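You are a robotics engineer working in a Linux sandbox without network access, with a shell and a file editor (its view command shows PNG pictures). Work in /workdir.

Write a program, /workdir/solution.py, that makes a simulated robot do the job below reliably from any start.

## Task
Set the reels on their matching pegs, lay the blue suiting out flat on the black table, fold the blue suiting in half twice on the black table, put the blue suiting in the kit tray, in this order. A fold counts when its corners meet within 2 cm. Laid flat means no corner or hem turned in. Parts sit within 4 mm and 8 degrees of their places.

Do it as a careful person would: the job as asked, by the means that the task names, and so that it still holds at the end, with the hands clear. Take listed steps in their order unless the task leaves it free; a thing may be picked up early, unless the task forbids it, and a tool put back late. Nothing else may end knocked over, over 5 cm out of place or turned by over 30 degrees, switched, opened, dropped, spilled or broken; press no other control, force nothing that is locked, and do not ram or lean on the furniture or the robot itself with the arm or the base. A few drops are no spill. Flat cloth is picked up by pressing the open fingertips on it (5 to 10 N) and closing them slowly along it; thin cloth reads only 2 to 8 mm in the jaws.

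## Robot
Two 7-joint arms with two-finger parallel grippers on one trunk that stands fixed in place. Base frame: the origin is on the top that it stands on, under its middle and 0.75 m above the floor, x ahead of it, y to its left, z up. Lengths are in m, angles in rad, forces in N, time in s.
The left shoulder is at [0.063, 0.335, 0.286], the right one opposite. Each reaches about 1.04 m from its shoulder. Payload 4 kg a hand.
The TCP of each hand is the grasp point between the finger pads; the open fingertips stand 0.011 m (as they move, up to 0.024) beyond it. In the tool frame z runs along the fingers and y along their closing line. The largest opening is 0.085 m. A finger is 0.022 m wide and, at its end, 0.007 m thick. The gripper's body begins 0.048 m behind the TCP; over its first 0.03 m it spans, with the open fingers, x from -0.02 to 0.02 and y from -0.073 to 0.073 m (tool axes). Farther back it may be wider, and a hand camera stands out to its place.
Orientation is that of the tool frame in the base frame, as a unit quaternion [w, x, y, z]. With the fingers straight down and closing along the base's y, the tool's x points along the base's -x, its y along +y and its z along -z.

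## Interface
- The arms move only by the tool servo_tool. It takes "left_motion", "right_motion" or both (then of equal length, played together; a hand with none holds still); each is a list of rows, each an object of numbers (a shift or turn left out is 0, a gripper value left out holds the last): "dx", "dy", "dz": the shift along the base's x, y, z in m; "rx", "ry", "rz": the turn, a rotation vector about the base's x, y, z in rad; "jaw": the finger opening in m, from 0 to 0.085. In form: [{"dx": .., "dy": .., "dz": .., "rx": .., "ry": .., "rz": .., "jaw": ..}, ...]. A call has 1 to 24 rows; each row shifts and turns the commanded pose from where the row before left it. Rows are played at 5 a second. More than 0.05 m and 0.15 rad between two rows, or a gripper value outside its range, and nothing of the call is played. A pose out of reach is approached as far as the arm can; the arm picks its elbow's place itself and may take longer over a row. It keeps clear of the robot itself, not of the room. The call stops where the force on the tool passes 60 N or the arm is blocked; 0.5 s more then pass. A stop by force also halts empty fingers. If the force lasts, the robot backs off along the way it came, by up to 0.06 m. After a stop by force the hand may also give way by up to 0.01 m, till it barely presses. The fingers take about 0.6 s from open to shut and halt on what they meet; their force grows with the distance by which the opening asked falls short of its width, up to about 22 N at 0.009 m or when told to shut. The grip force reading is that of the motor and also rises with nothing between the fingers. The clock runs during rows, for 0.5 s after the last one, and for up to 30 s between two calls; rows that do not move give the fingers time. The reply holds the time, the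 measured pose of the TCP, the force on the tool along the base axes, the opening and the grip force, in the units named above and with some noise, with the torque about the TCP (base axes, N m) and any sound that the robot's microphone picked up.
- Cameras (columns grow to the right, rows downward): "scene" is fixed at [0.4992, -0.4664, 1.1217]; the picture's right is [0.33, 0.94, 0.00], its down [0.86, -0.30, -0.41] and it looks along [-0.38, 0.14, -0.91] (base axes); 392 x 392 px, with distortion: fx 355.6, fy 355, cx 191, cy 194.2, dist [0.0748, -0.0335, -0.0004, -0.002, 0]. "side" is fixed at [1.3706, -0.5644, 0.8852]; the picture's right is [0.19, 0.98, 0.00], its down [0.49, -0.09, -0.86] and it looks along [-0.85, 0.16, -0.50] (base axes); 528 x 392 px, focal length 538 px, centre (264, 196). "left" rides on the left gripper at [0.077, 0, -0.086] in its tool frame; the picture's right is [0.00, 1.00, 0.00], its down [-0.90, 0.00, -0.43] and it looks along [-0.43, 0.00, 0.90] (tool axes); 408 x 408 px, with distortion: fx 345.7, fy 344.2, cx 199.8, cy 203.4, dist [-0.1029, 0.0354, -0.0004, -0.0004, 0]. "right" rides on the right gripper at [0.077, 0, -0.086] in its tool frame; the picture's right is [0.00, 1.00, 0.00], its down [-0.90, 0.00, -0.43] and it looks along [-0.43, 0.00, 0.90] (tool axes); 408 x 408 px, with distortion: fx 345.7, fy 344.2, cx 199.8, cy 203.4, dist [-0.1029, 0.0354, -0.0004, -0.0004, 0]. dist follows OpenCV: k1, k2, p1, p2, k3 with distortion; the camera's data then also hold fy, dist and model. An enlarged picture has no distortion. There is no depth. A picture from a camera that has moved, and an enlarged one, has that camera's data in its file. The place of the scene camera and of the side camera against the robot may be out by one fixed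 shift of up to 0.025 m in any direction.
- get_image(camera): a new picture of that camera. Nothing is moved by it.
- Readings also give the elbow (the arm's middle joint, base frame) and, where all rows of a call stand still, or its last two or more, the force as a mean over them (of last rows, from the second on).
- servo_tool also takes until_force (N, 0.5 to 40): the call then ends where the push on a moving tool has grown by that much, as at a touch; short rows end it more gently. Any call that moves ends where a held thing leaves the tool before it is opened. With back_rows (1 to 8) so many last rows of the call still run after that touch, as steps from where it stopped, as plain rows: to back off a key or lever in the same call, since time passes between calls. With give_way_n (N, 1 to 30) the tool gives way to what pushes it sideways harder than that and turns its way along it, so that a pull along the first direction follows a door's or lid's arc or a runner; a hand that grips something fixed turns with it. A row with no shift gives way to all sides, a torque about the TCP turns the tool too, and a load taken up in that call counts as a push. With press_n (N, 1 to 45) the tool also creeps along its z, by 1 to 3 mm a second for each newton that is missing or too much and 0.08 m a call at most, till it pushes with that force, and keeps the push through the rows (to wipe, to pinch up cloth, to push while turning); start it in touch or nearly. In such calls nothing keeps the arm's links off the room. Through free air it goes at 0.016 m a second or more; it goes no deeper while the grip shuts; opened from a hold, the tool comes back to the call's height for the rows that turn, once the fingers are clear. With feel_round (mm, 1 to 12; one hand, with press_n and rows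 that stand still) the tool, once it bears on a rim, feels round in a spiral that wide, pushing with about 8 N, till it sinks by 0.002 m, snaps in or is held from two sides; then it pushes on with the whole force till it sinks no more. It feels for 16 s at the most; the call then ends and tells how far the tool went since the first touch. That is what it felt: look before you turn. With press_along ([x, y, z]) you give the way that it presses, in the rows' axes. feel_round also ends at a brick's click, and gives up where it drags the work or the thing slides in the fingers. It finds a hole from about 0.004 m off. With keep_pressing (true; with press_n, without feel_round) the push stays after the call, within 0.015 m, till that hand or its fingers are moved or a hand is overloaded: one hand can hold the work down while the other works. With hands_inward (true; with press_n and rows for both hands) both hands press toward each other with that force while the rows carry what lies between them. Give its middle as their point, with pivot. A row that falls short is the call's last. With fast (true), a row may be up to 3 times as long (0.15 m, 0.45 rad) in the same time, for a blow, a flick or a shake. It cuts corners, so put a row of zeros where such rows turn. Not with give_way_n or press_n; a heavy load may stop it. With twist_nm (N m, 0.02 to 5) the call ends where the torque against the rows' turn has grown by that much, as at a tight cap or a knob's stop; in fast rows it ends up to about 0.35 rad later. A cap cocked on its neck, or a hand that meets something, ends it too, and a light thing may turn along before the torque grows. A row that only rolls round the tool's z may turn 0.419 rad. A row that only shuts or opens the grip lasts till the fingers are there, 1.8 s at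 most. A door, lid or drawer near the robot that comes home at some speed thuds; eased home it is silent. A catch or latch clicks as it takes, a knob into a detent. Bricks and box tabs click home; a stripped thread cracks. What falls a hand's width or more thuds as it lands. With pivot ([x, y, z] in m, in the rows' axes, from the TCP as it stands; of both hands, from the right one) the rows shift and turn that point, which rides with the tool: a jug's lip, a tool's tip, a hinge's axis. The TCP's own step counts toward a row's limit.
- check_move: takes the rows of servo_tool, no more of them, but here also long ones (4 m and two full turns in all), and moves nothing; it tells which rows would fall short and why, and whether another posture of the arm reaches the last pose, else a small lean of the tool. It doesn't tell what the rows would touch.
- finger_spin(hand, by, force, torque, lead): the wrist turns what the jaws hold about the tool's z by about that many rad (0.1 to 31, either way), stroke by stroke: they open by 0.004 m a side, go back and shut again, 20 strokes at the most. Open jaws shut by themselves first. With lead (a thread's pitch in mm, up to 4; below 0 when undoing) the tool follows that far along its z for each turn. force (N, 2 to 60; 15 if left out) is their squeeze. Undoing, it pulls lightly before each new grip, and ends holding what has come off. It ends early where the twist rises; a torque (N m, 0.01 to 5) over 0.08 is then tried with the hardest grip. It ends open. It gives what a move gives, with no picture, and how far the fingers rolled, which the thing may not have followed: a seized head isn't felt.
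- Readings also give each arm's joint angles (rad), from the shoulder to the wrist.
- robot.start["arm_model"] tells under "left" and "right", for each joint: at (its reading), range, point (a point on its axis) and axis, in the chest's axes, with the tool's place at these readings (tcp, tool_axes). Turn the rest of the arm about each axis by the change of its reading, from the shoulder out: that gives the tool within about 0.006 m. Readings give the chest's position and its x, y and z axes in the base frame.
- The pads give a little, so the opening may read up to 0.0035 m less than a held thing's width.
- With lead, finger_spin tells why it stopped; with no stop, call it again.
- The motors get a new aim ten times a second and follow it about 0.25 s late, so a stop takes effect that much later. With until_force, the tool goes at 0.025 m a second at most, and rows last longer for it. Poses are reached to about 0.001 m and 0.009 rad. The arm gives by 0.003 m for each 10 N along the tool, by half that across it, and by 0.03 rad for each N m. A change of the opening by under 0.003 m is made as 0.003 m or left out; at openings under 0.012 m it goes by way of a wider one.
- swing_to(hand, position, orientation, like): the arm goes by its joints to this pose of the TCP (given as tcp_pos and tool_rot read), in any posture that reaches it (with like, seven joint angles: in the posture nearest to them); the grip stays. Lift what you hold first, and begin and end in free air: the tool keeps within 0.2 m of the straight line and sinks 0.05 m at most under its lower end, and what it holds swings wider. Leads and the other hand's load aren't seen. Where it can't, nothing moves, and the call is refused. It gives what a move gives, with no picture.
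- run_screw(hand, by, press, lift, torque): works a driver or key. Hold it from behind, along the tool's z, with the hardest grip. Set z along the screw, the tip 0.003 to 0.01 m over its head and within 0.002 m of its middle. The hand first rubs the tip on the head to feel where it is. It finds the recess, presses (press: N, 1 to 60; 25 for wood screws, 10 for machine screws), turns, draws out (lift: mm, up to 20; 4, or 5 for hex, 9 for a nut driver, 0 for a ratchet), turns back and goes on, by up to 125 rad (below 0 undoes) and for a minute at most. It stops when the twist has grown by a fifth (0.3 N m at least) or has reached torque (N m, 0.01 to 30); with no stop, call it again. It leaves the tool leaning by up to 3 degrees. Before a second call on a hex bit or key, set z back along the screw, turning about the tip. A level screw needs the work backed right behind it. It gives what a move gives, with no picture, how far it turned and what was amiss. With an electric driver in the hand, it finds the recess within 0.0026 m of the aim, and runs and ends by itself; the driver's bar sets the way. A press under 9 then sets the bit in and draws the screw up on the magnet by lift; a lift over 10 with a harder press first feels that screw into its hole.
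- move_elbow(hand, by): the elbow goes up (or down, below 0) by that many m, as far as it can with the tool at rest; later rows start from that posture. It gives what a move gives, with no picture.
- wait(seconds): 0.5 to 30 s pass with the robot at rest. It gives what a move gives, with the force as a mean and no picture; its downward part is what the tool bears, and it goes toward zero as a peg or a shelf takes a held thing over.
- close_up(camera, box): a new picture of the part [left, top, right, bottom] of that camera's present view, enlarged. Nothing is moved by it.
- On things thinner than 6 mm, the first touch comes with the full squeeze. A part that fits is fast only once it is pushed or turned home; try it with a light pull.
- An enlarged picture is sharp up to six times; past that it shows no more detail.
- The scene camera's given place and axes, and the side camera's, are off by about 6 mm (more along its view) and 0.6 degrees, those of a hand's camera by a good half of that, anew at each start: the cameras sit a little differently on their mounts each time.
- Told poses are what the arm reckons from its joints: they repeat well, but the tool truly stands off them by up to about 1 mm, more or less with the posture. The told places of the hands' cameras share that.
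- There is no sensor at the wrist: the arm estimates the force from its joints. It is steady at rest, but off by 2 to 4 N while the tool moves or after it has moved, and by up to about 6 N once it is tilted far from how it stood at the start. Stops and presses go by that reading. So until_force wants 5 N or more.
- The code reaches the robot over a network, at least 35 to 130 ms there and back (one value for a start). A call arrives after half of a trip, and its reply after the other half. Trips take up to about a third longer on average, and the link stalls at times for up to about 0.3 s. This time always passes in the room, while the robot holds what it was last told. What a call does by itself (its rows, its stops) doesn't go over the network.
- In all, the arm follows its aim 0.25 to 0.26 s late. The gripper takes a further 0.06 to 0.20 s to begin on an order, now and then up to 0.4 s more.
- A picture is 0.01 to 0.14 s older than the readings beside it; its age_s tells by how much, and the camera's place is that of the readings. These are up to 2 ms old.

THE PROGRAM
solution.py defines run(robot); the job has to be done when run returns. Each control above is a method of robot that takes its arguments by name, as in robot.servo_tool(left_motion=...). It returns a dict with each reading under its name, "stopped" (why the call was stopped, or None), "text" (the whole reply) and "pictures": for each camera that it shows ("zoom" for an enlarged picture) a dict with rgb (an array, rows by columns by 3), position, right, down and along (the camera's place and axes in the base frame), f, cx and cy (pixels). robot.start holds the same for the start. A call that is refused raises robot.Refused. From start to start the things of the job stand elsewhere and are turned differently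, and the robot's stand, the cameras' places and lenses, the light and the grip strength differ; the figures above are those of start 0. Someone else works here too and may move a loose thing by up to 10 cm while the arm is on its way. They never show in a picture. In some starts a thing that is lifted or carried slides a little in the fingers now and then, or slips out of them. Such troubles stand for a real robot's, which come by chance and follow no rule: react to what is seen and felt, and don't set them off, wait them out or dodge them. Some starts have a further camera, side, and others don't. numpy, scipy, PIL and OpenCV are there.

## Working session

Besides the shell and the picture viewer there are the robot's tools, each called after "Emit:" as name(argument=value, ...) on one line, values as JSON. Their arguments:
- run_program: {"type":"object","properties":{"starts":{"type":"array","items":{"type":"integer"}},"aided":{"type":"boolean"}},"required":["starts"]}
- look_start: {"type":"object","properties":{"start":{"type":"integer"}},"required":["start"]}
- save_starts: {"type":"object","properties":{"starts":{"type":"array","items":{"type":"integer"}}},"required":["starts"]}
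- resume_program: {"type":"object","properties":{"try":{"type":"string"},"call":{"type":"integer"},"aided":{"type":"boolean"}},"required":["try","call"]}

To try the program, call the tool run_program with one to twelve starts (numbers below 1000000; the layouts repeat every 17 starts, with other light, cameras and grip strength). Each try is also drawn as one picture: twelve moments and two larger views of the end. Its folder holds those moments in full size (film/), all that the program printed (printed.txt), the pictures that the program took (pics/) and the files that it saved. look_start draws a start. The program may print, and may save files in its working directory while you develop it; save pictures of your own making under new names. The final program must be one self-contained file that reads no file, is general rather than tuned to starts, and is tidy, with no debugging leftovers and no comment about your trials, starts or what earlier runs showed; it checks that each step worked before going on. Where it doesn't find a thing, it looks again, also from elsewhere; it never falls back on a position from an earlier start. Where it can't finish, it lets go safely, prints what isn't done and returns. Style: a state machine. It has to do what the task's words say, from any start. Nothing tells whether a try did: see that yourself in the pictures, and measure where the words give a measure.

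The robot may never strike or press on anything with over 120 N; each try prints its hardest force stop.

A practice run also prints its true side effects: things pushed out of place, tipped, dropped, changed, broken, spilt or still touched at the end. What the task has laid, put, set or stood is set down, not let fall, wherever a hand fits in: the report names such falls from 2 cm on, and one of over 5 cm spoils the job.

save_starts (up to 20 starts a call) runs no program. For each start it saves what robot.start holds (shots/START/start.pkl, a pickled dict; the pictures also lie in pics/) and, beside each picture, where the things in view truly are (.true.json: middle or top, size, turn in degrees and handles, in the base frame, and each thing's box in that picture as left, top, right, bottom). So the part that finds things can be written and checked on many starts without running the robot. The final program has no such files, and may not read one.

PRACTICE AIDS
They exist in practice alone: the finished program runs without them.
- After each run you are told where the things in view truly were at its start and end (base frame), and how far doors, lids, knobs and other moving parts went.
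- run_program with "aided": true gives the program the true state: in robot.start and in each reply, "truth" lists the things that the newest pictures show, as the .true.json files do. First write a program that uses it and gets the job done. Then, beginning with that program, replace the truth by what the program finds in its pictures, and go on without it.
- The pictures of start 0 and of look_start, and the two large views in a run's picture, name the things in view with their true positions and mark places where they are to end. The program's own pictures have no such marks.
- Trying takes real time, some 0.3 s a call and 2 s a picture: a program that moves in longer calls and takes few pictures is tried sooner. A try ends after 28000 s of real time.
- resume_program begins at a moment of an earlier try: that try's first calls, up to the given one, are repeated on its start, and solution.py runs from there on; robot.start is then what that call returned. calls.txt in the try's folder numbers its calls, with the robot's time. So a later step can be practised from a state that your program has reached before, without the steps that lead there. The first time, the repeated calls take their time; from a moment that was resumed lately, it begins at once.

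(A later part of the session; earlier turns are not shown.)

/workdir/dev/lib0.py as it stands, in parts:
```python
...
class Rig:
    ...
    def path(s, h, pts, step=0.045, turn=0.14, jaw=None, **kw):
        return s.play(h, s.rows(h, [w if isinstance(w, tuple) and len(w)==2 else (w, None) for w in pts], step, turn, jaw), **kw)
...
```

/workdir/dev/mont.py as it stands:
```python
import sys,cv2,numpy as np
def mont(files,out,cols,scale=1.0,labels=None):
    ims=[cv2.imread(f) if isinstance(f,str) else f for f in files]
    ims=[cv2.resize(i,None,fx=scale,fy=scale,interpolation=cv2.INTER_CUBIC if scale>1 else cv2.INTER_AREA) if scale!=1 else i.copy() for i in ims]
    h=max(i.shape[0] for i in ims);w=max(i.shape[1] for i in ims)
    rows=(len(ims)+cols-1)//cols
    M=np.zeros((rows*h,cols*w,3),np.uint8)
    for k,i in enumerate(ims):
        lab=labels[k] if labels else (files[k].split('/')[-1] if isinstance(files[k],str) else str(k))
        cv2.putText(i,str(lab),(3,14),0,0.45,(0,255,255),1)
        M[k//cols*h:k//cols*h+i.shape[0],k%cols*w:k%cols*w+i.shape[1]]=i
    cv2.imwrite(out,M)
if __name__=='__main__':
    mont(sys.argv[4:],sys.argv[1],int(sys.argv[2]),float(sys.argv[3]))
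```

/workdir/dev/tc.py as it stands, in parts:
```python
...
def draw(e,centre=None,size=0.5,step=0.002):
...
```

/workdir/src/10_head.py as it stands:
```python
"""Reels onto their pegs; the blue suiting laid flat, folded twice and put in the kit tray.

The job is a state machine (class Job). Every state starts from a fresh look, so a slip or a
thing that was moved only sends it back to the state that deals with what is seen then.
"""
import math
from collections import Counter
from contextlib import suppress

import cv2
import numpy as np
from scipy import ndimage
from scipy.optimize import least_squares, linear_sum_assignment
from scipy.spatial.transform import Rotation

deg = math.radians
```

Emit:
run_program(starts=[0,1,2,3,4,5,7,8], aided=true)

```text
start 0: the program ran to its end; ended at 227 s after 96 calls; force stops 0; side effects: none; picture: runs/030_start0/film.png
truly, at the start (base frame, m): kit tray middle [0.19, -0.056, 0.02], turned -4.0 degrees; cream thread reel middle [0.235, -0.129, 0.031], turned -4.0 degrees; teal thread reel middle [0.131, -0.114, 0.031], turned -4.0 degrees; orange thread reel middle [0.149, -0.033, 0.031], turned -4.0 degrees; purple thread reel middle [0.246, -0.048, 0.031], turned -4.0 degrees; blue suiting middle [0.043, -0.79, 0.013], its own corners [[-0.052, -0.8, 0.0], [-0.028, -0.708, 0.0], [0.006, -0.696, 0.003], [0.137, -0.892, 0.0]], 33% lying open; black table top [-0.057, -0.129, 0.0], turned 90.0 degrees; kit tray top [0.188, -0.086, 0.005], turned -4.0 degrees
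truly, at the end (base frame, m): kit tray middle [0.19, -0.056, 0.02], turned -4.0 degrees; cream thread reel middle [0.235, -0.129, 0.031], turned -4.0 degrees; teal thread reel middle [0.131, -0.114, 0.031], turned -4.0 degrees; orange thread reel middle [0.149, -0.033, 0.031], turned -4.0 degrees; purple thread reel middle [0.246, -0.048, 0.031], turned -4.0 degrees; blue suiting middle [0.203, -0.608, 0.001], its own corners [[0.081, -0.75, 0.0], [0.342, -0.746, 0.009], [0.353, -0.469, 0.004], [0.061, -0.47, 0.0]], 96% lying open; black table top [-0.057, -0.129, 0.0], turned 90.0 degrees; kit tray top [0.188, -0.086, 0.005], turned -4.0 degrees

start 1: the program ran to its end; ended at 219 s after 90 calls; force stops 0; side effects: none; picture: runs/030_start1/film.png
truly, at the start (base frame, m): kit tray middle [0.199, -0.074, 0.02], turned 3.0 degrees; cream thread reel middle [0.252, -0.142, 0.031], turned 3.0 degrees; teal thread reel middle [0.147, -0.139, 0.031], turned 3.0 degrees; orange thread reel middle [0.156, -0.056, 0.031], turned 3.0 degrees; purple thread reel middle [0.254, -0.06, 0.031], turned 3.0 degrees; blue suiting middle [0.022, -0.807, 0.014], its own corners [[-0.07, -0.821, 0.0], [-0.02, -0.708, 0.0], [-0.008, -0.748, 0.003], [0.1, -0.916, 0.0]], 28% lying open; black table top [-0.057, -0.128, 0.0], turned 90.0 degrees; kit tray top [0.2, -0.105, 0.005], turned 3.0 degrees
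truly, at the end (base frame, m): kit tray middle [0.199, -0.074, 0.02], turned 3.0 degrees; cream thread reel middle [0.252, -0.142, 0.031], turned 3.0 degrees; teal thread reel middle [0.147, -0.139, 0.031], turned 3.0 degrees; orange thread reel middle [0.156, -0.056, 0.031], turned 3.0 degrees; purple thread reel middle [0.254, -0.06, 0.031], turned 3.0 degrees; blue suiting middle [0.215, -0.614, 0.001], its own corners [[0.37, -0.753, 0.0], [0.075, -0.766, 0.0], [0.068, -0.475, 0.0], [0.358, -0.469, 0.005]], 99% lying open; black table top [-0.057, -0.128, 0.0], turned 90.0 degrees; kit tray top [0.2, -0.105, 0.005], turned 3.0 degrees

start 2: the program ran to its end; ended at 328 s after 140 calls; force stops 0; side effects: none; picture: runs/030_start2/film.png
truly, at the start (base frame, m): kit tray middle [0.221, -0.154, 0.02], turned 89.0 degrees; cream thread reel middle [0.292, -0.105, 0.031], turned 89.0 degrees; teal thread reel middle [0.283, -0.21, 0.031], turned 89.0 degrees; orange thread reel middle [0.201, -0.196, 0.031], turned 89.0 degrees; purple thread reel middle [0.21, -0.098, 0.031], turned 89.0 degrees; blue suiting middle [0.09, -0.758, 0.013], its own corners [[0.03, -0.821, 0.004], [0.01, -0.695, 0.014], [0.05, -0.722, 0.02], [0.215, -0.829, 0.0]], 32% lying open; black table top [-0.057, -0.129, 0.0], turned 90.0 degrees; kit tray top [0.252, -0.155, 0.005], turned 89.0 degrees
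truly, at the end (base frame, m): kit tray middle [0.221, -0.154, 0.02], turned 89.0 degrees; cream thread reel middle [0.292, -0.105, 0.031], turned 89.0 degrees; teal thread reel middle [0.283, -0.21, 0.031], turned 89.0 degrees; orange thread reel middle [0.201, -0.196, 0.031], turned 89.0 degrees; purple thread reel middle [0.21, -0.098, 0.031], turned 89.0 degrees; blue suiting middle [0.309, -0.601, -0.013], its own corners [[0.381, -0.741, -0.089], [0.368, -0.472, -0.076], [0.189, -0.476, 0.023], [0.202, -0.729, 0.0]], 66% lying open; black table top [-0.057, -0.129, 0.0], turned 90.0 degrees; kit tray top [0.252, -0.155, 0.005], turned 89.0 degrees

start 3: the program ran to its end; ended at 114 s after 47 calls; force stops 0; side effects: none; picture: runs/030_start3/film.png
truly, at the start (base frame, m): kit tray middle [0.226, -0.1, 0.02], turned 172.0 degrees; cream thread reel middle [0.186, -0.024, 0.031], turned 172.0 degrees; teal thread reel middle [0.289, -0.047, 0.031], turned 172.0 degrees; orange thread reel middle [0.264, -0.126, 0.031], turned 172.0 degrees; purple thread reel middle [0.168, -0.104, 0.031], turned 172.0 degrees; blue suiting middle [0.095, -0.826, 0.014], its own corners [[0.005, -0.848, 0.002], [0.021, -0.738, 0.0], [0.055, -0.762, 0.001], [0.211, -0.891, 0.0]], 29% lying open; black table top [-0.057, -0.128, 0.0], turned 90.0 degrees; kit tray top [0.23, -0.07, 0.005], turned 172.0 degrees
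truly, at the end (base frame, m): kit tray middle [0.226, -0.1, 0.02], turned 172.0 degrees; cream thread reel middle [0.186, -0.024, 0.031], turned 172.0 degrees; teal thread reel middle [0.289, -0.047, 0.031], turned 172.0 degrees; orange thread reel middle [0.264, -0.126, 0.031], turned 172.0 degrees; purple thread reel middle [0.168, -0.104, 0.031], turned 172.0 degrees; blue suiting middle [0.218, -0.599, 0.001], its own corners [[0.362, -0.453, 0.008], [0.371, -0.739, 0.0], [0.073, -0.753, 0.001], [0.068, -0.461, 0.0]], 99% lying open; black table top [-0.057, -0.128, 0.0], turned 90.0 degrees; kit tray top [0.23, -0.07, 0.005], turned 172.0 degrees

start 4: the program ran to its end; ended at 193 s after 78 calls; force stops 0; side effects: none; picture: runs/030_start4/film.png
truly, at the start (base frame, m): kit tray middle [0.22, -0.071, 0.02], turned -2.0 degrees; cream thread reel middle [0.268, -0.142, 0.031], turned -2.0 degrees; teal thread reel middle [0.163, -0.131, 0.031], turned -2.0 degrees; orange thread reel middle [0.179, -0.049, 0.031], turned -2.0 degrees; purple thread reel middle [0.276, -0.06, 0.031], turned -2.0 degrees; blue suiting middle [0.092, -0.765, 0.012], its own corners [[0.01, -0.77, 0.0], [0.044, -0.674, 0.0], [0.104, -0.668, 0.036], [0.184, -0.881, 0.0]], 37% lying open; black table top [-0.057, -0.128, 0.0], turned 90.0 degrees; kit tray top [0.219, -0.101, 0.005], turned -2.0 degrees
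truly, at the end (base frame, m): kit tray middle [0.22, -0.071, 0.02], turned -2.0 degrees; cream thread reel middle [0.268, -0.142, 0.031], turned -2.0 degrees; teal thread reel middle [0.163, -0.131, 0.031], turned -2.0 degrees; orange thread reel middle [0.179, -0.049, 0.031], turned -2.0 degrees; purple thread reel middle [0.276, -0.06, 0.031], turned -2.0 degrees; blue suiting middle [0.212, -0.61, 0.001], its own corners [[0.065, -0.759, 0.0], [0.361, -0.757, 0.003], [0.362, -0.468, 0.006], [0.071, -0.462, 0.005]], 100% lying open; black table top [-0.057, -0.128, 0.0], turned 90.0 degrees; kit tray top [0.219, -0.101, 0.005], turned -2.0 degrees

start 5: the program crashed; ended at 164 s after 80 calls; force stops 0; side effects: suiting blue on the floor; picture: runs/030_start5/film.png
truly, at the start (base frame, m): kit tray middle [0.237, -0.074, 0.02], turned 9.0 degrees; cream thread reel middle [0.297, -0.135, 0.031], turned 9.0 degrees; teal thread reel middle [0.193, -0.144, 0.031], turned 9.0 degrees; orange thread reel middle [0.192, -0.061, 0.031], turned 9.0 degrees; purple thread reel middle [0.29, -0.053, 0.031], turned 9.0 degrees; blue suiting middle [0.078, -0.795, 0.015], its own corners [[-0.015, -0.844, 0.019], [0.003, -0.724, 0.018], [0.042, -0.719, 0.0], [0.184, -0.871, 0.0]], 29% lying open; black table top [-0.057, -0.128, 0.0], turned 90.0 degrees; kit tray top [0.242, -0.104, 0.005], turned 9.0 degrees
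truly, at the end (base frame, m): kit tray middle [0.237, -0.074, 0.02], turned 9.0 degrees; cream thread reel middle [0.297, -0.135, 0.031], turned 9.0 degrees; teal thread reel middle [0.193, -0.144, 0.031], turned 9.0 degrees; orange thread reel middle [0.192, -0.061, 0.031], turned 9.0 degrees; purple thread reel middle [0.29, -0.053, 0.031], turned 9.0 degrees; blue suiting middle [0.332, -0.594, -0.743], its own corners [[0.432, -0.423, -0.75], [0.327, -0.648, -0.75], [0.251, -0.76, -0.748], [0.218, -0.522, -0.75]], 53% lying open; black table top [-0.057, -0.128, 0.0], turned 90.0 degrees; kit tray top [0.242, -0.104, 0.005], turned 9.0 degrees; narrow tape roll middle [-0.127, 0.177, 0.004], turned 28.0 degrees; long strap blank middle [-0.224, -0.003, 0.0], its own corners [[-0.066, 0.04, 0.0], [-0.081, 0.076, 0.0], [-0.382, -0.046, 0.0], [-0.368, -0.082, 0.0]], 100% lying open; long tape liner middle [-0.227, -0.004, 0.002], its own corners [[-0.082, 0.046, 0.001], [-0.088, 0.061, 0.001], [-0.373, -0.054, 0.001], [-0.367, -0.07, 0.001]], 100% lying open
Traceback (most recent call last):
  File "solution.py", line 1085, in run
    try: job.run()
         ~~~~~~~^^
  File "solution.py", line 1020, in run
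    state = state()
  File "solution.py", line 918, in judge_spread
    self.cloth = cloth = self.see_cloth()
                         ~~~~~~~~~~~~~~^^
  File "solution.py", line 882, in see_cloth
    mask = cloth_mask(view)
  File "solution.py", line 325, in cloth_mask
    ground, peak = np.percentile(smooth[view.seen], [35, 99])
                   ~~~~~~~~~~~~~^^^^^^^^^^^^^^^^^^^^^^^^^^^^^
IndexError: index -1 is out of bounds for axis 0 with size 0

start 7: the program ran to its end; ended at 352 s after 170 calls; force stops 0; side effects: suiting blue on the floor; picture: runs/030_start7/film.png
truly, at the start (base frame, m): kit tray middle [0.19, -0.018, 0.02], turned -174.0 degrees; cream thread reel middle [0.133, 0.046, 0.031], turned -174.0 degrees; teal thread reel middle [0.238, 0.05, 0.031], turned -174.0 degrees; orange thread reel middle [0.234, -0.033, 0.031], turned -174.0 degrees; purple thread reel middle [0.136, -0.036, 0.031], turned -174.0 degrees; blue suiting middle [0.013, -0.764, 0.014], its own corners [[-0.054, -0.803, 0.0], [-0.077, -0.708, 0.022], [-0.045, -0.712, 0.002], [0.139, -0.829, 0.0]], 29% lying open; black table top [-0.057, -0.128, 0.0], turned 90.0 degrees; kit tray top [0.187, 0.012, 0.005], turned -174.0 degrees
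truly, at the end (base frame, m): kit tray middle [0.19, -0.018, 0.02], turned -174.0 degrees; cream thread reel middle [0.133, 0.046, 0.031], turned -174.0 degrees; teal thread reel middle [0.238, 0.05, 0.031], turned -174.0 degrees; orange thread reel middle [0.234, -0.033, 0.031], turned -174.0 degrees; purple thread reel middle [0.136, -0.036, 0.031], turned -174.0 degrees; blue suiting middle [0.358, -0.603, -0.744], its own corners [[0.364, -0.424, -0.75], [0.199, -0.661, -0.75], [0.435, -0.787, -0.75], [0.44, -0.549, -0.744]], 55% lying open; black table top [-0.057, -0.128, 0.0], turned 90.0 degrees; kit tray top [0.187, 0.012, 0.005], turned -174.0 degrees

start 8: the program ran to its end; ended at 210 s after 98 calls; force stops 0; side effects: suiting blue on the floor; picture: runs/030_start8/film.png
truly, at the start (base frame, m): kit tray middle [0.21, -0.091, 0.02], turned 165.0 degrees; cream thread reel middle [0.181, -0.01, 0.031], turned 165.0 degrees; teal thread reel middle [0.28, -0.045, 0.031], turned 165.0 degrees; orange thread reel middle [0.246, -0.121, 0.031], turned 165.0 degrees; purple thread reel middle [0.153, -0.088, 0.031], turned 165.0 degrees; blue suiting middle [0.03, -0.778, 0.014], its own corners [[-0.055, -0.815, 0.008], [-0.048, -0.7, 0.02], [-0.013, -0.707, 0.0], [0.144, -0.828, 0.0]], 27% lying open; black table top [-0.057, -0.128, 0.0], turned 90.0 degrees; kit tray top [0.218, -0.061, 0.005], turned 165.0 degrees
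truly, at the end (base frame, m): kit tray middle [0.21, -0.091, 0.02], turned 165.0 degrees; cream thread reel middle [0.181, -0.01, 0.031], turned 165.0 degrees; teal thread reel middle [0.28, -0.045, 0.031], turned 165.0 degrees; orange thread reel middle [0.246, -0.121, 0.031], turned 165.0 degrees; purple thread reel middle [0.153, -0.088, 0.031], turned 165.0 degrees; blue suiting middle [0.367, -0.606, -0.745], its own corners [[0.319, -0.785, -0.75], [0.478, -0.691, -0.745], [0.382, -0.418, -0.75], [0.243, -0.536, -0.75]], 56% lying open; black table top [-0.057, -0.128, 0.0], turned 90.0 degrees; kit tray top [0.218, -0.061, 0.005], turned 165.0 degrees; narrow cloth offcut middle [-0.065, -0.171, 0.001], its own corners [[0.005, -0.225, 0.001], [-0.049, -0.122, 0.002], [-0.132, -0.151, 0.0], [-0.134, -0.205, 0.012]], 100% lying open; curl of ravelled yarn middle [-0.103, -0.197, 0.005], its own corners [[-0.104, -0.209, 0.003], [-0.09, -0.196, 0.001], [-0.099, -0.186, 0.005], [-0.121, -0.195, 0.01]], 100% lying open; large cloth offcut middle [-0.165, -0.123, 0.004], its own corners [[-0.119, -0.205, 0.011], [-0.08, -0.1, 0.003], [-0.233, -0.014, 0.002], [-0.242, -0.16, 0.001]], 100% lying open; frayed cloth sliver middle [-0.11, -0.218, 0.007], its own corners [[-0.097, -0.231, 0.001], [-0.116, -0.2, 0.011], [-0.118, -0.205, 0.011], [-0.106, -0.229, 0.004]], 100% lying open
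```

```bash
cd /workdir; for s in 5 7 8 2; do echo "== $s"; grep -v quad runs/030_start$s/log.txt | cut -c1-170 | head -24; done; python dev/tc.py 8 0.9 030
```

```text
== 5
look 0 open 0.29 top 0.045 [[-15, -844, 19], [3, -724, 18], [42, -719, 0], [184, -871, 0]]
  pull [0.002]
look 1 open 0.74 top 0.034 [[377, -720, 0], [154, -749, 0], [80, -536, 8], [314, -483, 0]]
  pair [[0.08, -0.536], [0.157, -0.751]] score 0.344 hem 0.86 [1.0, 0.6] False best 0.393
  spread [0.002, 0.0024] span 0.173 taut 0.266 t 50.6
look 2 open 0.73 top 0.006 [[192, -766, 0], [397, -737, -100], [397, -458, -73], [168, -477, 1]]
  pair [[0.17, -0.477], [0.194, -0.769]] score 0.483 hem 0.81 [1.0, 1.0] True best 0.483
spread: stopped in row 5 (left hand): the held thing left the tool; the commanded pose is now the measured one
look 3 open 0.16 top 0.047 [[110, -788, 20], [107, -818, 0], [128, -725, 0], [108, -723, 0]]
  pull [0.0031]
look 4 open 0.32 top 0.031 [[300, -426, 0], [192, -573, 0], [238, -577, 0], [207, -563, 0]]
  pair [[0.295, -0.426], [0.194, -0.574]] score 0.221 hem 0.41 [0.3, 0.9] False best 0.221
  spread [0.002, 0.002] span 0.138 taut 0.158 t 128.2
{'judge_spread': 6, 'pull_open': 2, 'spread': 3, 'recover': 1} 164.1
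== 7
look 1 open 0.29 top 0.05 [[-54, -803, 0], [-77, -708, 22], [-45, -712, 2], [139, -829, 0]]
  pull [0.0016]
look 2 open 0.57 top 0.034 [[267, -661, 27], [177, -753, 0], [155, -648, 2], [317, -436, 0]]
  pair [[0.316, -0.443], [0.096, -0.589]] score 0.421 hem 0.75 [0.7, 1.0] True best 0.421
  spread [0.0016, 0.0016] span 0.22 taut 0.244 t 49.5
look 3 open 0.57 top 0.025 [[266, -508, 0], [209, -728, 1], [372, -711, -119], [403, -447, -44]]
  pair [[0.232, -0.487], [0.207, -0.734]] score 0.281 hem 0.55 [0.0, 0.4] False best 0.281
  spread [0.002, 0.002] span 0.197 taut 0.214 t 76.9
look 4 open 0.66 top 0.02 [[394, -413, -82], [388, -702, -87], [173, -695, 1], [230, -467, 1]]
  pair [[0.19, -0.459], [0.172, -0.702]] score 0.389 hem 0.95 [0.0, 0.7] False best 0.389
  spread [0.002, 0.002] span 0.199 taut 0.221 t 104.6
look 5 open 0.7 top 0.01 [[179, -422, 6], [189, -716, 1], [384, -703, -103], [407, -426, -82]]
  pair [[0.177, -0.428], [0.187, -0.722]] score 0.422 hem 0.72 [0.6, 0.6] False best 0.422
  spread [0.002, 0.002] span 0.248 taut 0.267 t 132.1
look 6 open 0.72 top 0.007 [[380, -461, -86], [395, -750, -90], [179, -759, 2], [178, -465, 0]]
  pair [[0.179, -0.472], [0.177, -0.766]] score 0.513 hem 0.92 [0.9, 1.0] True best 0.513
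  spread [0.0016, 0.002] span 0.248 taut 0.268 t 160.4
look 7 open 0.7 top 0.009 [[195, -447, 9], [182, -741, 1], [385, -749, -92], [391, -462, -103]]
look 8 open 1.0 top 0.009 [[75, -456, 9], [66, -749, 1], [358, -758, 0], [368, -472, 0]]
  pair [[0.074, -0.463], [0.062, -0.754]] score 0.52 hem 0.94 [1.0, 1.0] True best 0.52
  spread [0.0016, 0.0016] span 0.239 taut 0.252 t 203.5
look 9 open 0.66 top 0.011 [[382, -452, -99], [392, -737, -103], [190, -741, 1], [209, -463, 0]]
  pair [[0.212, -0.451], [0.187, -0.748]] score 0.405 hem 0.63 [0.6, 0.8] False best 0.405
  spread [0.002, 0.0016] span 0.252 taut 0.264 t 232.4
== 8
look 1 open 0.27 top 0.047 [[-55, -815, 8], [-48, -700, 20], [-13, -707, 0], [144, -828, 0]]
  pull [0.0021]
look 2 open 0.52 top 0.032 [[251, -685, 2], [135, -712, 0], [114, -602, 11], [335, -436, 1]]
  pair [[0.335, -0.438], [0.301, -0.719]] score 0.314 hem 0.5 [0.4, 0.5] False best 0.314
  spread [0.0015, 0.0024] span 0.229 taut 0.267 t 50.1
look 3 open 0.63 top 0.006 [[391, -730, -135], [230, -771, 0], [189, -482, 5], [382, -450, -97]]
  pair [[0.191, -0.486], [0.234, -0.776]] score 0.517 hem 0.92 [1.0, 1.0] True best 0.517
  spread [0.0015, 0.0021] span 0.249 taut 0.269 t 79.8
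look 4 open 0.7 top 0.004 [[189, -761, 0], [391, -760, -102], [389, -467, -103], [189, -468, 0]]
look 5 open 0.99 top 0.008 [[79, -754, 0], [372, -752, 1], [376, -464, 0], [80, -460, 0]]
  pair [[0.081, -0.461], [0.08, -0.758]] score 0.528 hem 0.95 [1.0, 1.0] True best 0.528
  spread [0.0021, 0.0021] span 0.245 taut 0.258 t 122.5
look 6 open 0.65 top 0.017 [[388, -736, -102], [188, -736, 0], [240, -452, 0], [391, -453, -100]]
  pair [[0.218, -0.441], [0.191, -0.741]] score 0.478 hem 0.79 [0.9, 1.0] True best 0.478
  spread [0.0015, 0.0021] span 0.251 taut 0.272 t 151.4
judge_spread: the suiting doesn't show
judge_spread: stopped in row 3 (right hand): the arm was blocked (arm near the robot's body); the commanded pose is now the measured one
judge_spread: stopped in row 3 (right hand): the arm was blocked (arm near the robot's body); the commanded pose is now the measured one
judge_spread: stopped in row 3 (right hand): the arm was blocked (arm near the robot's body); the commanded pose is now the measured one
judge_spread: stopped in row 3 (right hand): the arm was blocked (arm near the robot's body); the commanded pose is now the measured one
judge_spread: stopped in row 3 (right hand): the arm was blocked (arm near the robot's body); the commanded pose is now the measured one
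not done: set the reels on their pegs; lay the suiting flat; fold it twice; put it in the tray
{'judge_spread': 13, 'pull_open': 1, 'spread': 4, 'draw_back': 1, 'recover': 6} 209.6
== 2
look 0 open 0.32 top 0.042 [[30, -821, 4], [10, -695, 14], [50, -722, 20], [215, -829, 0]]
  pull [0.0016]
look 1 open 0.78 top 0.027 [[263, -691, 17], [148, -759, 0], [53, -482, 5], [341, -435, 1]]
  pair [[0.051, -0.482], [0.148, -0.758]] score 0.518 hem 0.94 [1.0, 0.9] True best 0.518
spread: the pinch took no cloth
look 2 open 0.81 top 0.026 [[265, -692, 17], [130, -760, 0], [45, -490, 1], [330, -430, 1]]
  pair [[0.045, -0.488], [0.13, -0.76]] score 0.513 hem 0.93 [1.0, 1.0] True best 0.513
  spread [0.0016, 0.002] span 0.23 taut 0.258 t 69.5
look 3 open 0.67 top 0.015 [[218, -744, 0], [393, -741, -75], [393, -457, -72], [214, -507, 12]]
  pair [[0.172, -0.502], [0.208, -0.747]] score 0.386 hem 0.87 [0.0, 0.9] False best 0.386
  spread [0.0016, 0.0016] span 0.209 taut 0.225 t 96.5
look 4 open 0.58 top 0.015 [[390, -715, -133], [221, -728, 0], [227, -434, 8], [382, -463, -77]]
  pair [[0.226, -0.432], [0.222, -0.727]] score 0.525 hem 0.94 [1.0, 1.0] True best 0.525
  spread [0.0016, 0.0016] span 0.247 taut 0.261 t 124.5
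look 5 open 0.71 top 0.017 [[193, -760, 0], [396, -754, -74], [388, -464, -71], [216, -519, 17]]
  pair [[0.215, -0.465], [0.176, -0.762]] score 0.416 hem 0.75 [0.0, 1.0] False best 0.416
  spread [0.0016, 0.0016] span 0.247 taut 0.275 t 153.7
look 6 open 0.15 top 0.006 [[386, -738, -234], [366, -725, 0], [383, -444, 0], [370, -457, -234]]
  pull [0.0016]
look 7 open 0.4 top 0.029 [[251, -703, 0], [282, -533, 12], [208, -566, 2], [275, -600, 0]]
  pair [[0.34, -0.472], [0.304, -0.703]] score 0.253 hem 0.51 [0.0, 0.4] False best 0.253
  spread [0.0016, 0.0016] span 0.191 taut 0.242 t 208.5
look 8 open 0.4 top 0.023 [[375, -717, -162], [410, -466, -154], [252, -484, 16], [254, -693, 0]]
  pair [[0.247, -0.461], [0.253, -0.693]] score 0.401 hem 0.81 [1.0, 0.8] False best 0.401
```

View /workdir/view/a.png

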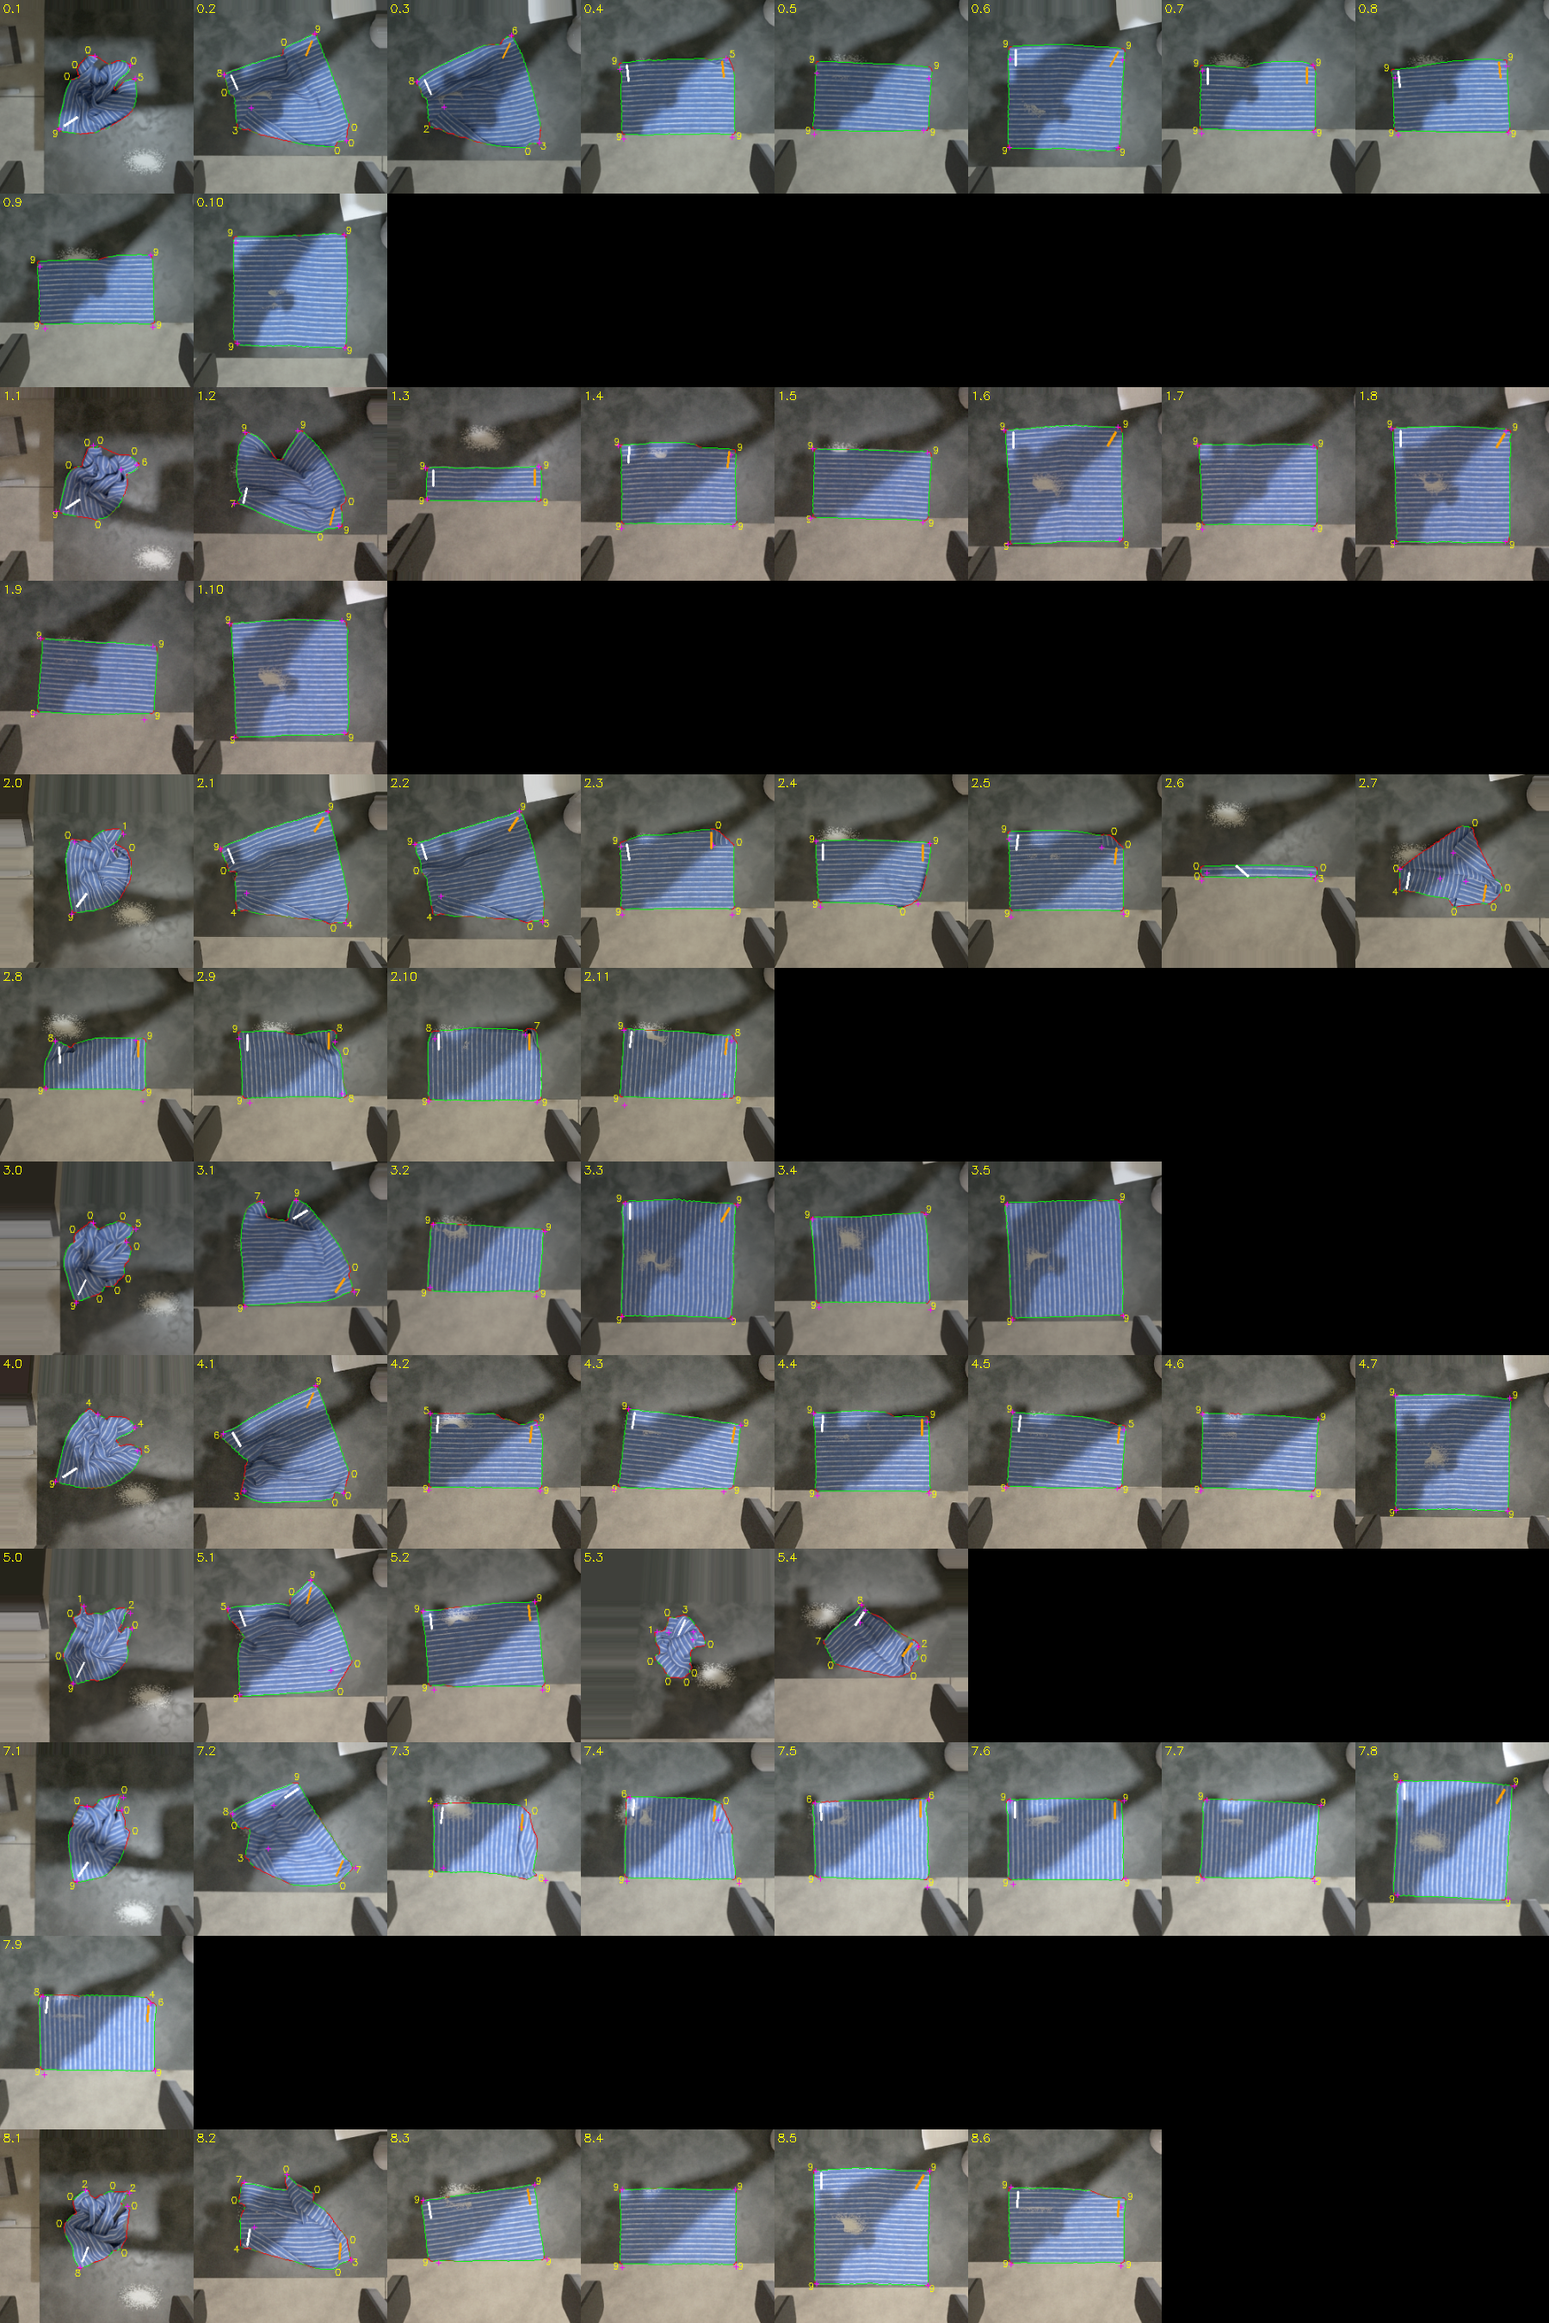

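```bash
cd /workdir
grep -h -A1 -E "open (0\.9|1\.0)" runs/030_start*/log.txt | cut -c1-150; cat > dev/tz.py <<'E'
# usage: tz.py cols scale run start.k start.k ... : zoomed looks
import sys,pickle,glob
sys.path.insert(0,'/workdir/dev')
from tc import *
ims=[]
for a in sys.argv[4:]:
    s,k=a.split('.'); e=pickle.load(open(glob.glob('/workdir/runs/%s*_start%s/log.pkl'%(sys.argv[3],s))[0],'rb'))[int(k)]
    ims.append(draw(e,None,float(os.environ.get('SIZE',0.36)),0.0007))
mont(ims,'/workdir/view/a.png',int(sys.argv[1]),float(sys.argv[2]),sys.argv[4:])
E
python dev/tz.py 3 1 030 0.10 0.6 1.6 3.3 7.8 8.5
```

```text
look 10 open 0.96 top 0.01 [[81, -750, 0], [342, -746, 9], [353, -469, 4], [61, -470, 0]]
  quad [0.278, 0.291, 0.295, 0.294] [0.007, 0.002, 0.002] area 1.02 front [0.38] end [-0.931]
--
look 6 open 0.98 top 0.009 [[372, -754, 0], [77, -764, 0], [70, -471, 0], [360, -467, 5]]
  quad [0.298, 0.289, 0.297, 0.3] [0.006, 0.005, 0.004] area 1.06 front [0.378] end [-0.922]
--
look 8 open 1.0 top 0.011 [[77, -764, 0], [373, -755, 0], [369, -469, 0], [83, -467, 1]]
  quad [0.298, 0.292, 0.297, 0.303] [0.007, 0.003, 0.011] area 1.07 front [0.378] end [-0.922]
--
look 10 open 0.99 top 0.009 [[370, -753, 0], [75, -766, 0], [68, -475, 0], [358, -469, 5]]
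  quad [0.299, 0.29, 0.296, 0.3] [0.006, 0.002, 0.004] area 1.06 front [0.378] end [-0.922]
--
look 3 open 0.97 top 0.006 [[73, -459, 0], [69, -750, 0], [362, -757, 0], [367, -473, 0]]
  quad [0.301, 0.285, 0.296, 0.289] [0.007, 0.005, 0.003] area 1.04 front [0.377] end [-0.934]
--
look 5 open 0.99 top 0.008 [[362, -453, 8], [371, -739, 0], [73, -753, 1], [68, -461, 0]]
  quad [0.3, 0.288, 0.298, 0.296] [0.005, 0.004, 0.006] area 1.06 front [0.377] end [-0.934]
--
look 7 open 1.0 top 0.009 [[65, -759, 0], [361, -757, 3], [362, -468, 6], [71, -462, 5]]
  quad [0.297, 0.289, 0.296, 0.297] [0.008, 0.003, 0.005] area 1.05 front [0.377] end [-0.929]
--
look 8 open 1.0 top 0.009 [[75, -456, 9], [66, -749, 1], [358, -758, 0], [368, -472, 0]]
  quad [0.298, 0.288, 0.302, 0.295] [0.005, 0.004, 0.004] area 1.06 front [0.378] end [-0.935]
--
look 5 open 0.99 top 0.008 [[79, -754, 0], [372, -752, 1], [376, -464, 0], [80, -460, 0]]
  quad [0.301, 0.292, 0.295, 0.299] [0.008, 0.003, 0.008] area 1.06 front [0.381] end [-0.935]
```

View /workdir/view/a.png

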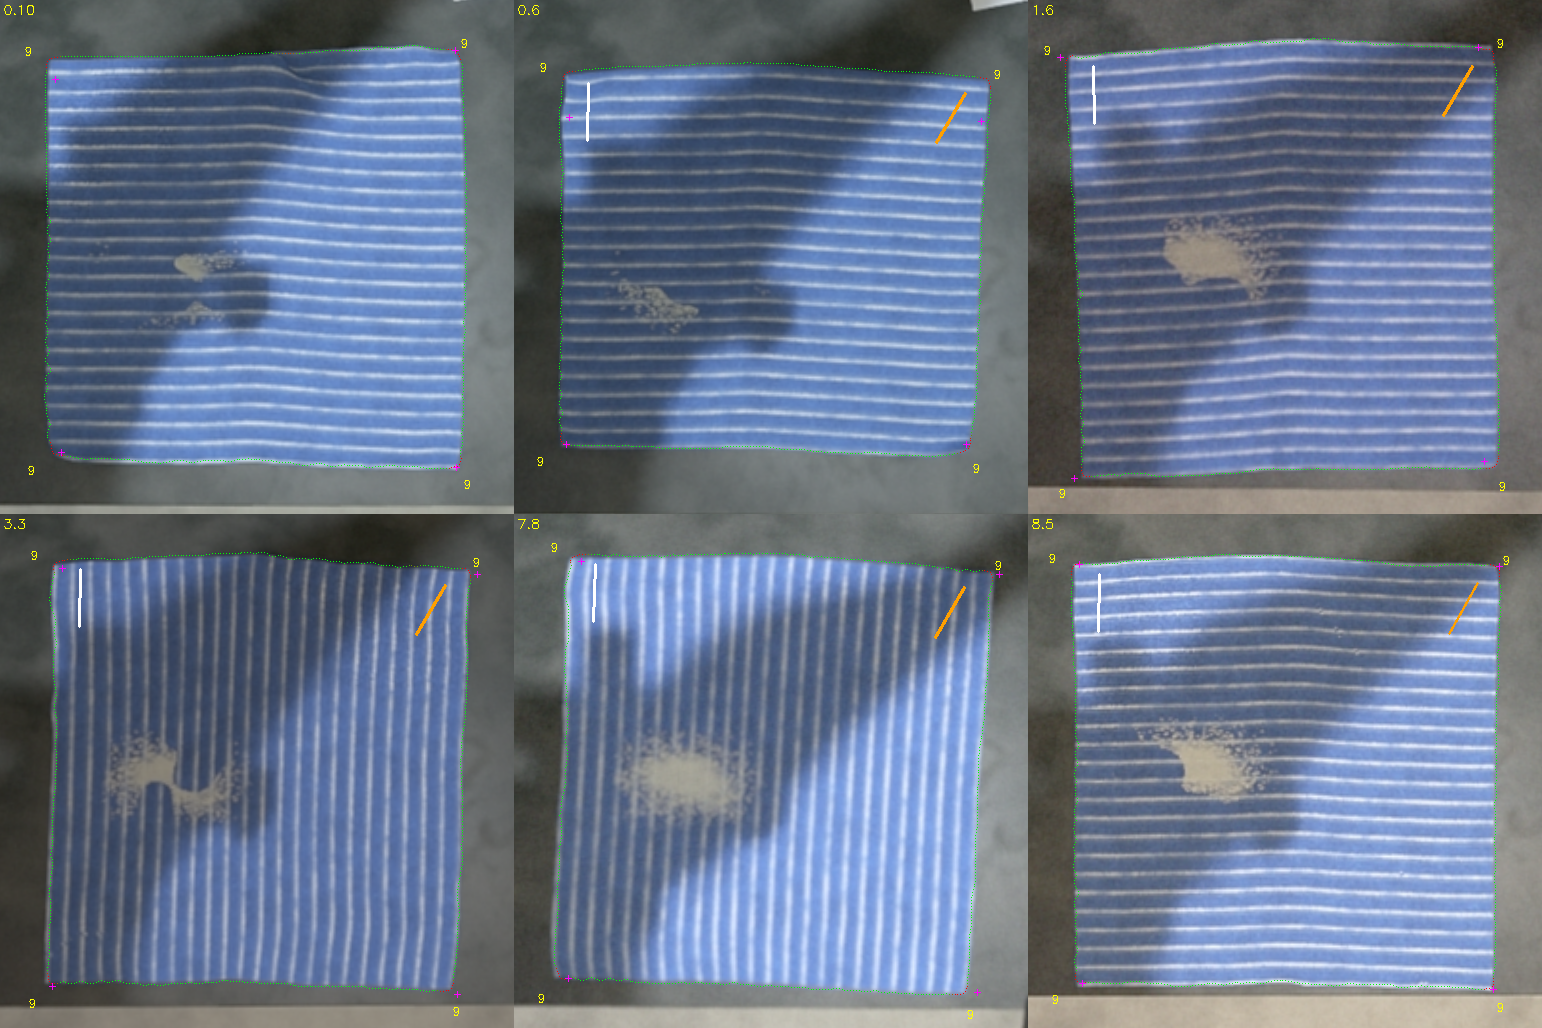

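```bash
cd /workdir && sed -n 28,44p runs/030_start5/calls.txt | cut -c1-200; grep -c "left the tool" runs/030*/log.txt; grep -h "spread:" runs/030*/log.txt | cut -c1-120; grep -h -E "^look" runs/030_start1/log.txt | cut -c1-130
```

```text
28 69.9 s servo_tool
29 72.5 s servo_tool
30 73.4 s servo_tool
31 76.1 s servo_tool
32 78.4 s servo_tool
33 80.9 s servo_tool
34 82.1 s servo_tool
35 83.3 s servo_tool
36 86.2 s servo_tool
37 90.6 s servo_tool
38 90.7 s close_up
39 95.4 s servo_tool
40 96.5 s servo_tool
41 99.1 s servo_tool
42 100.0 s servo_tool
43 103.6 s servo_tool
44 107.5 s servo_tool
runs/030_start0/log.txt:0
runs/030_start1/log.txt:0
runs/030_start2/log.txt:0
runs/030_start3/log.txt:0
runs/030_start4/log.txt:0
runs/030_start5/log.txt:1
runs/030_start7/log.txt:0
runs/030_start8/log.txt:0
spread: the pinch took no cloth
spread: the pinch took no cloth
spread: stopped in row 5 (left hand): the held thing left the tool; the commanded pose is now the measured one
judge_spread: the suiting doesn't show
judge_spread: the suiting doesn't show
judge_spread: the suiting doesn't show
judge_spread: the suiting doesn't show
judge_spread: stopped in row 3 (right hand): the arm was blocked (arm near the robot's body); the commanded pose is now 
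judge_spread: stopped in row 3 (right hand): the arm was blocked (arm near the robot's body); the commanded pose is now 
judge_spread: stopped in row 3 (right hand): the arm was blocked (arm near the robot's body); the commanded pose is now 
judge_spread: stopped in row 3 (right hand): the arm was blocked (arm near the robot's body); the commanded pose is now 
judge_spread: stopped in row 3 (right hand): the arm was blocked (arm near the robot's body); the commanded pose is now 
look 1 open 0.28 top 0.052 [[-70, -821, 0], [-20, -708, 0], [-8, -748, 3], [100, -916, 0]]
look 2 open 0.59 top 0.039 [[301, -708, 0], [117, -680, 0], [113, -545, 8], [360, -439, 0]]
look 3 open 0.33 top 0.007 [[375, -806, -206], [295, -810, 0], [291, -519, 0], [376, -525, -206]]
look 4 open 0.7 top 0.015 [[180, -774, 0], [394, -767, -89], [387, -479, -86], [203, -484, 0]]
look 5 open 0.64 top 0.005 [[382, -750, -118], [201, -743, 0], [211, -448, 0], [392, -460, -117]]
look 6 open 0.98 top 0.009 [[372, -754, 0], [77, -764, 0], [70, -471, 0], [360, -467, 5]]
look 7 open 0.73 top 0.01 [[176, -771, 0], [393, -759, -87], [393, -473, -82], [178, -474, 0]]
look 8 open 1.0 top 0.011 [[77, -764, 0], [373, -755, 0], [369, -469, 0], [83, -467, 1]]
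look 9 open 0.66 top 0.006 [[386, -756, -103], [189, -739, 0], [209, -450, 0], [399, -471, -115]]
look 10 open 0.99 top 0.009 [[370, -753, 0], [75, -766, 0], [68, -475, 0], [358, -469, 5]]
```

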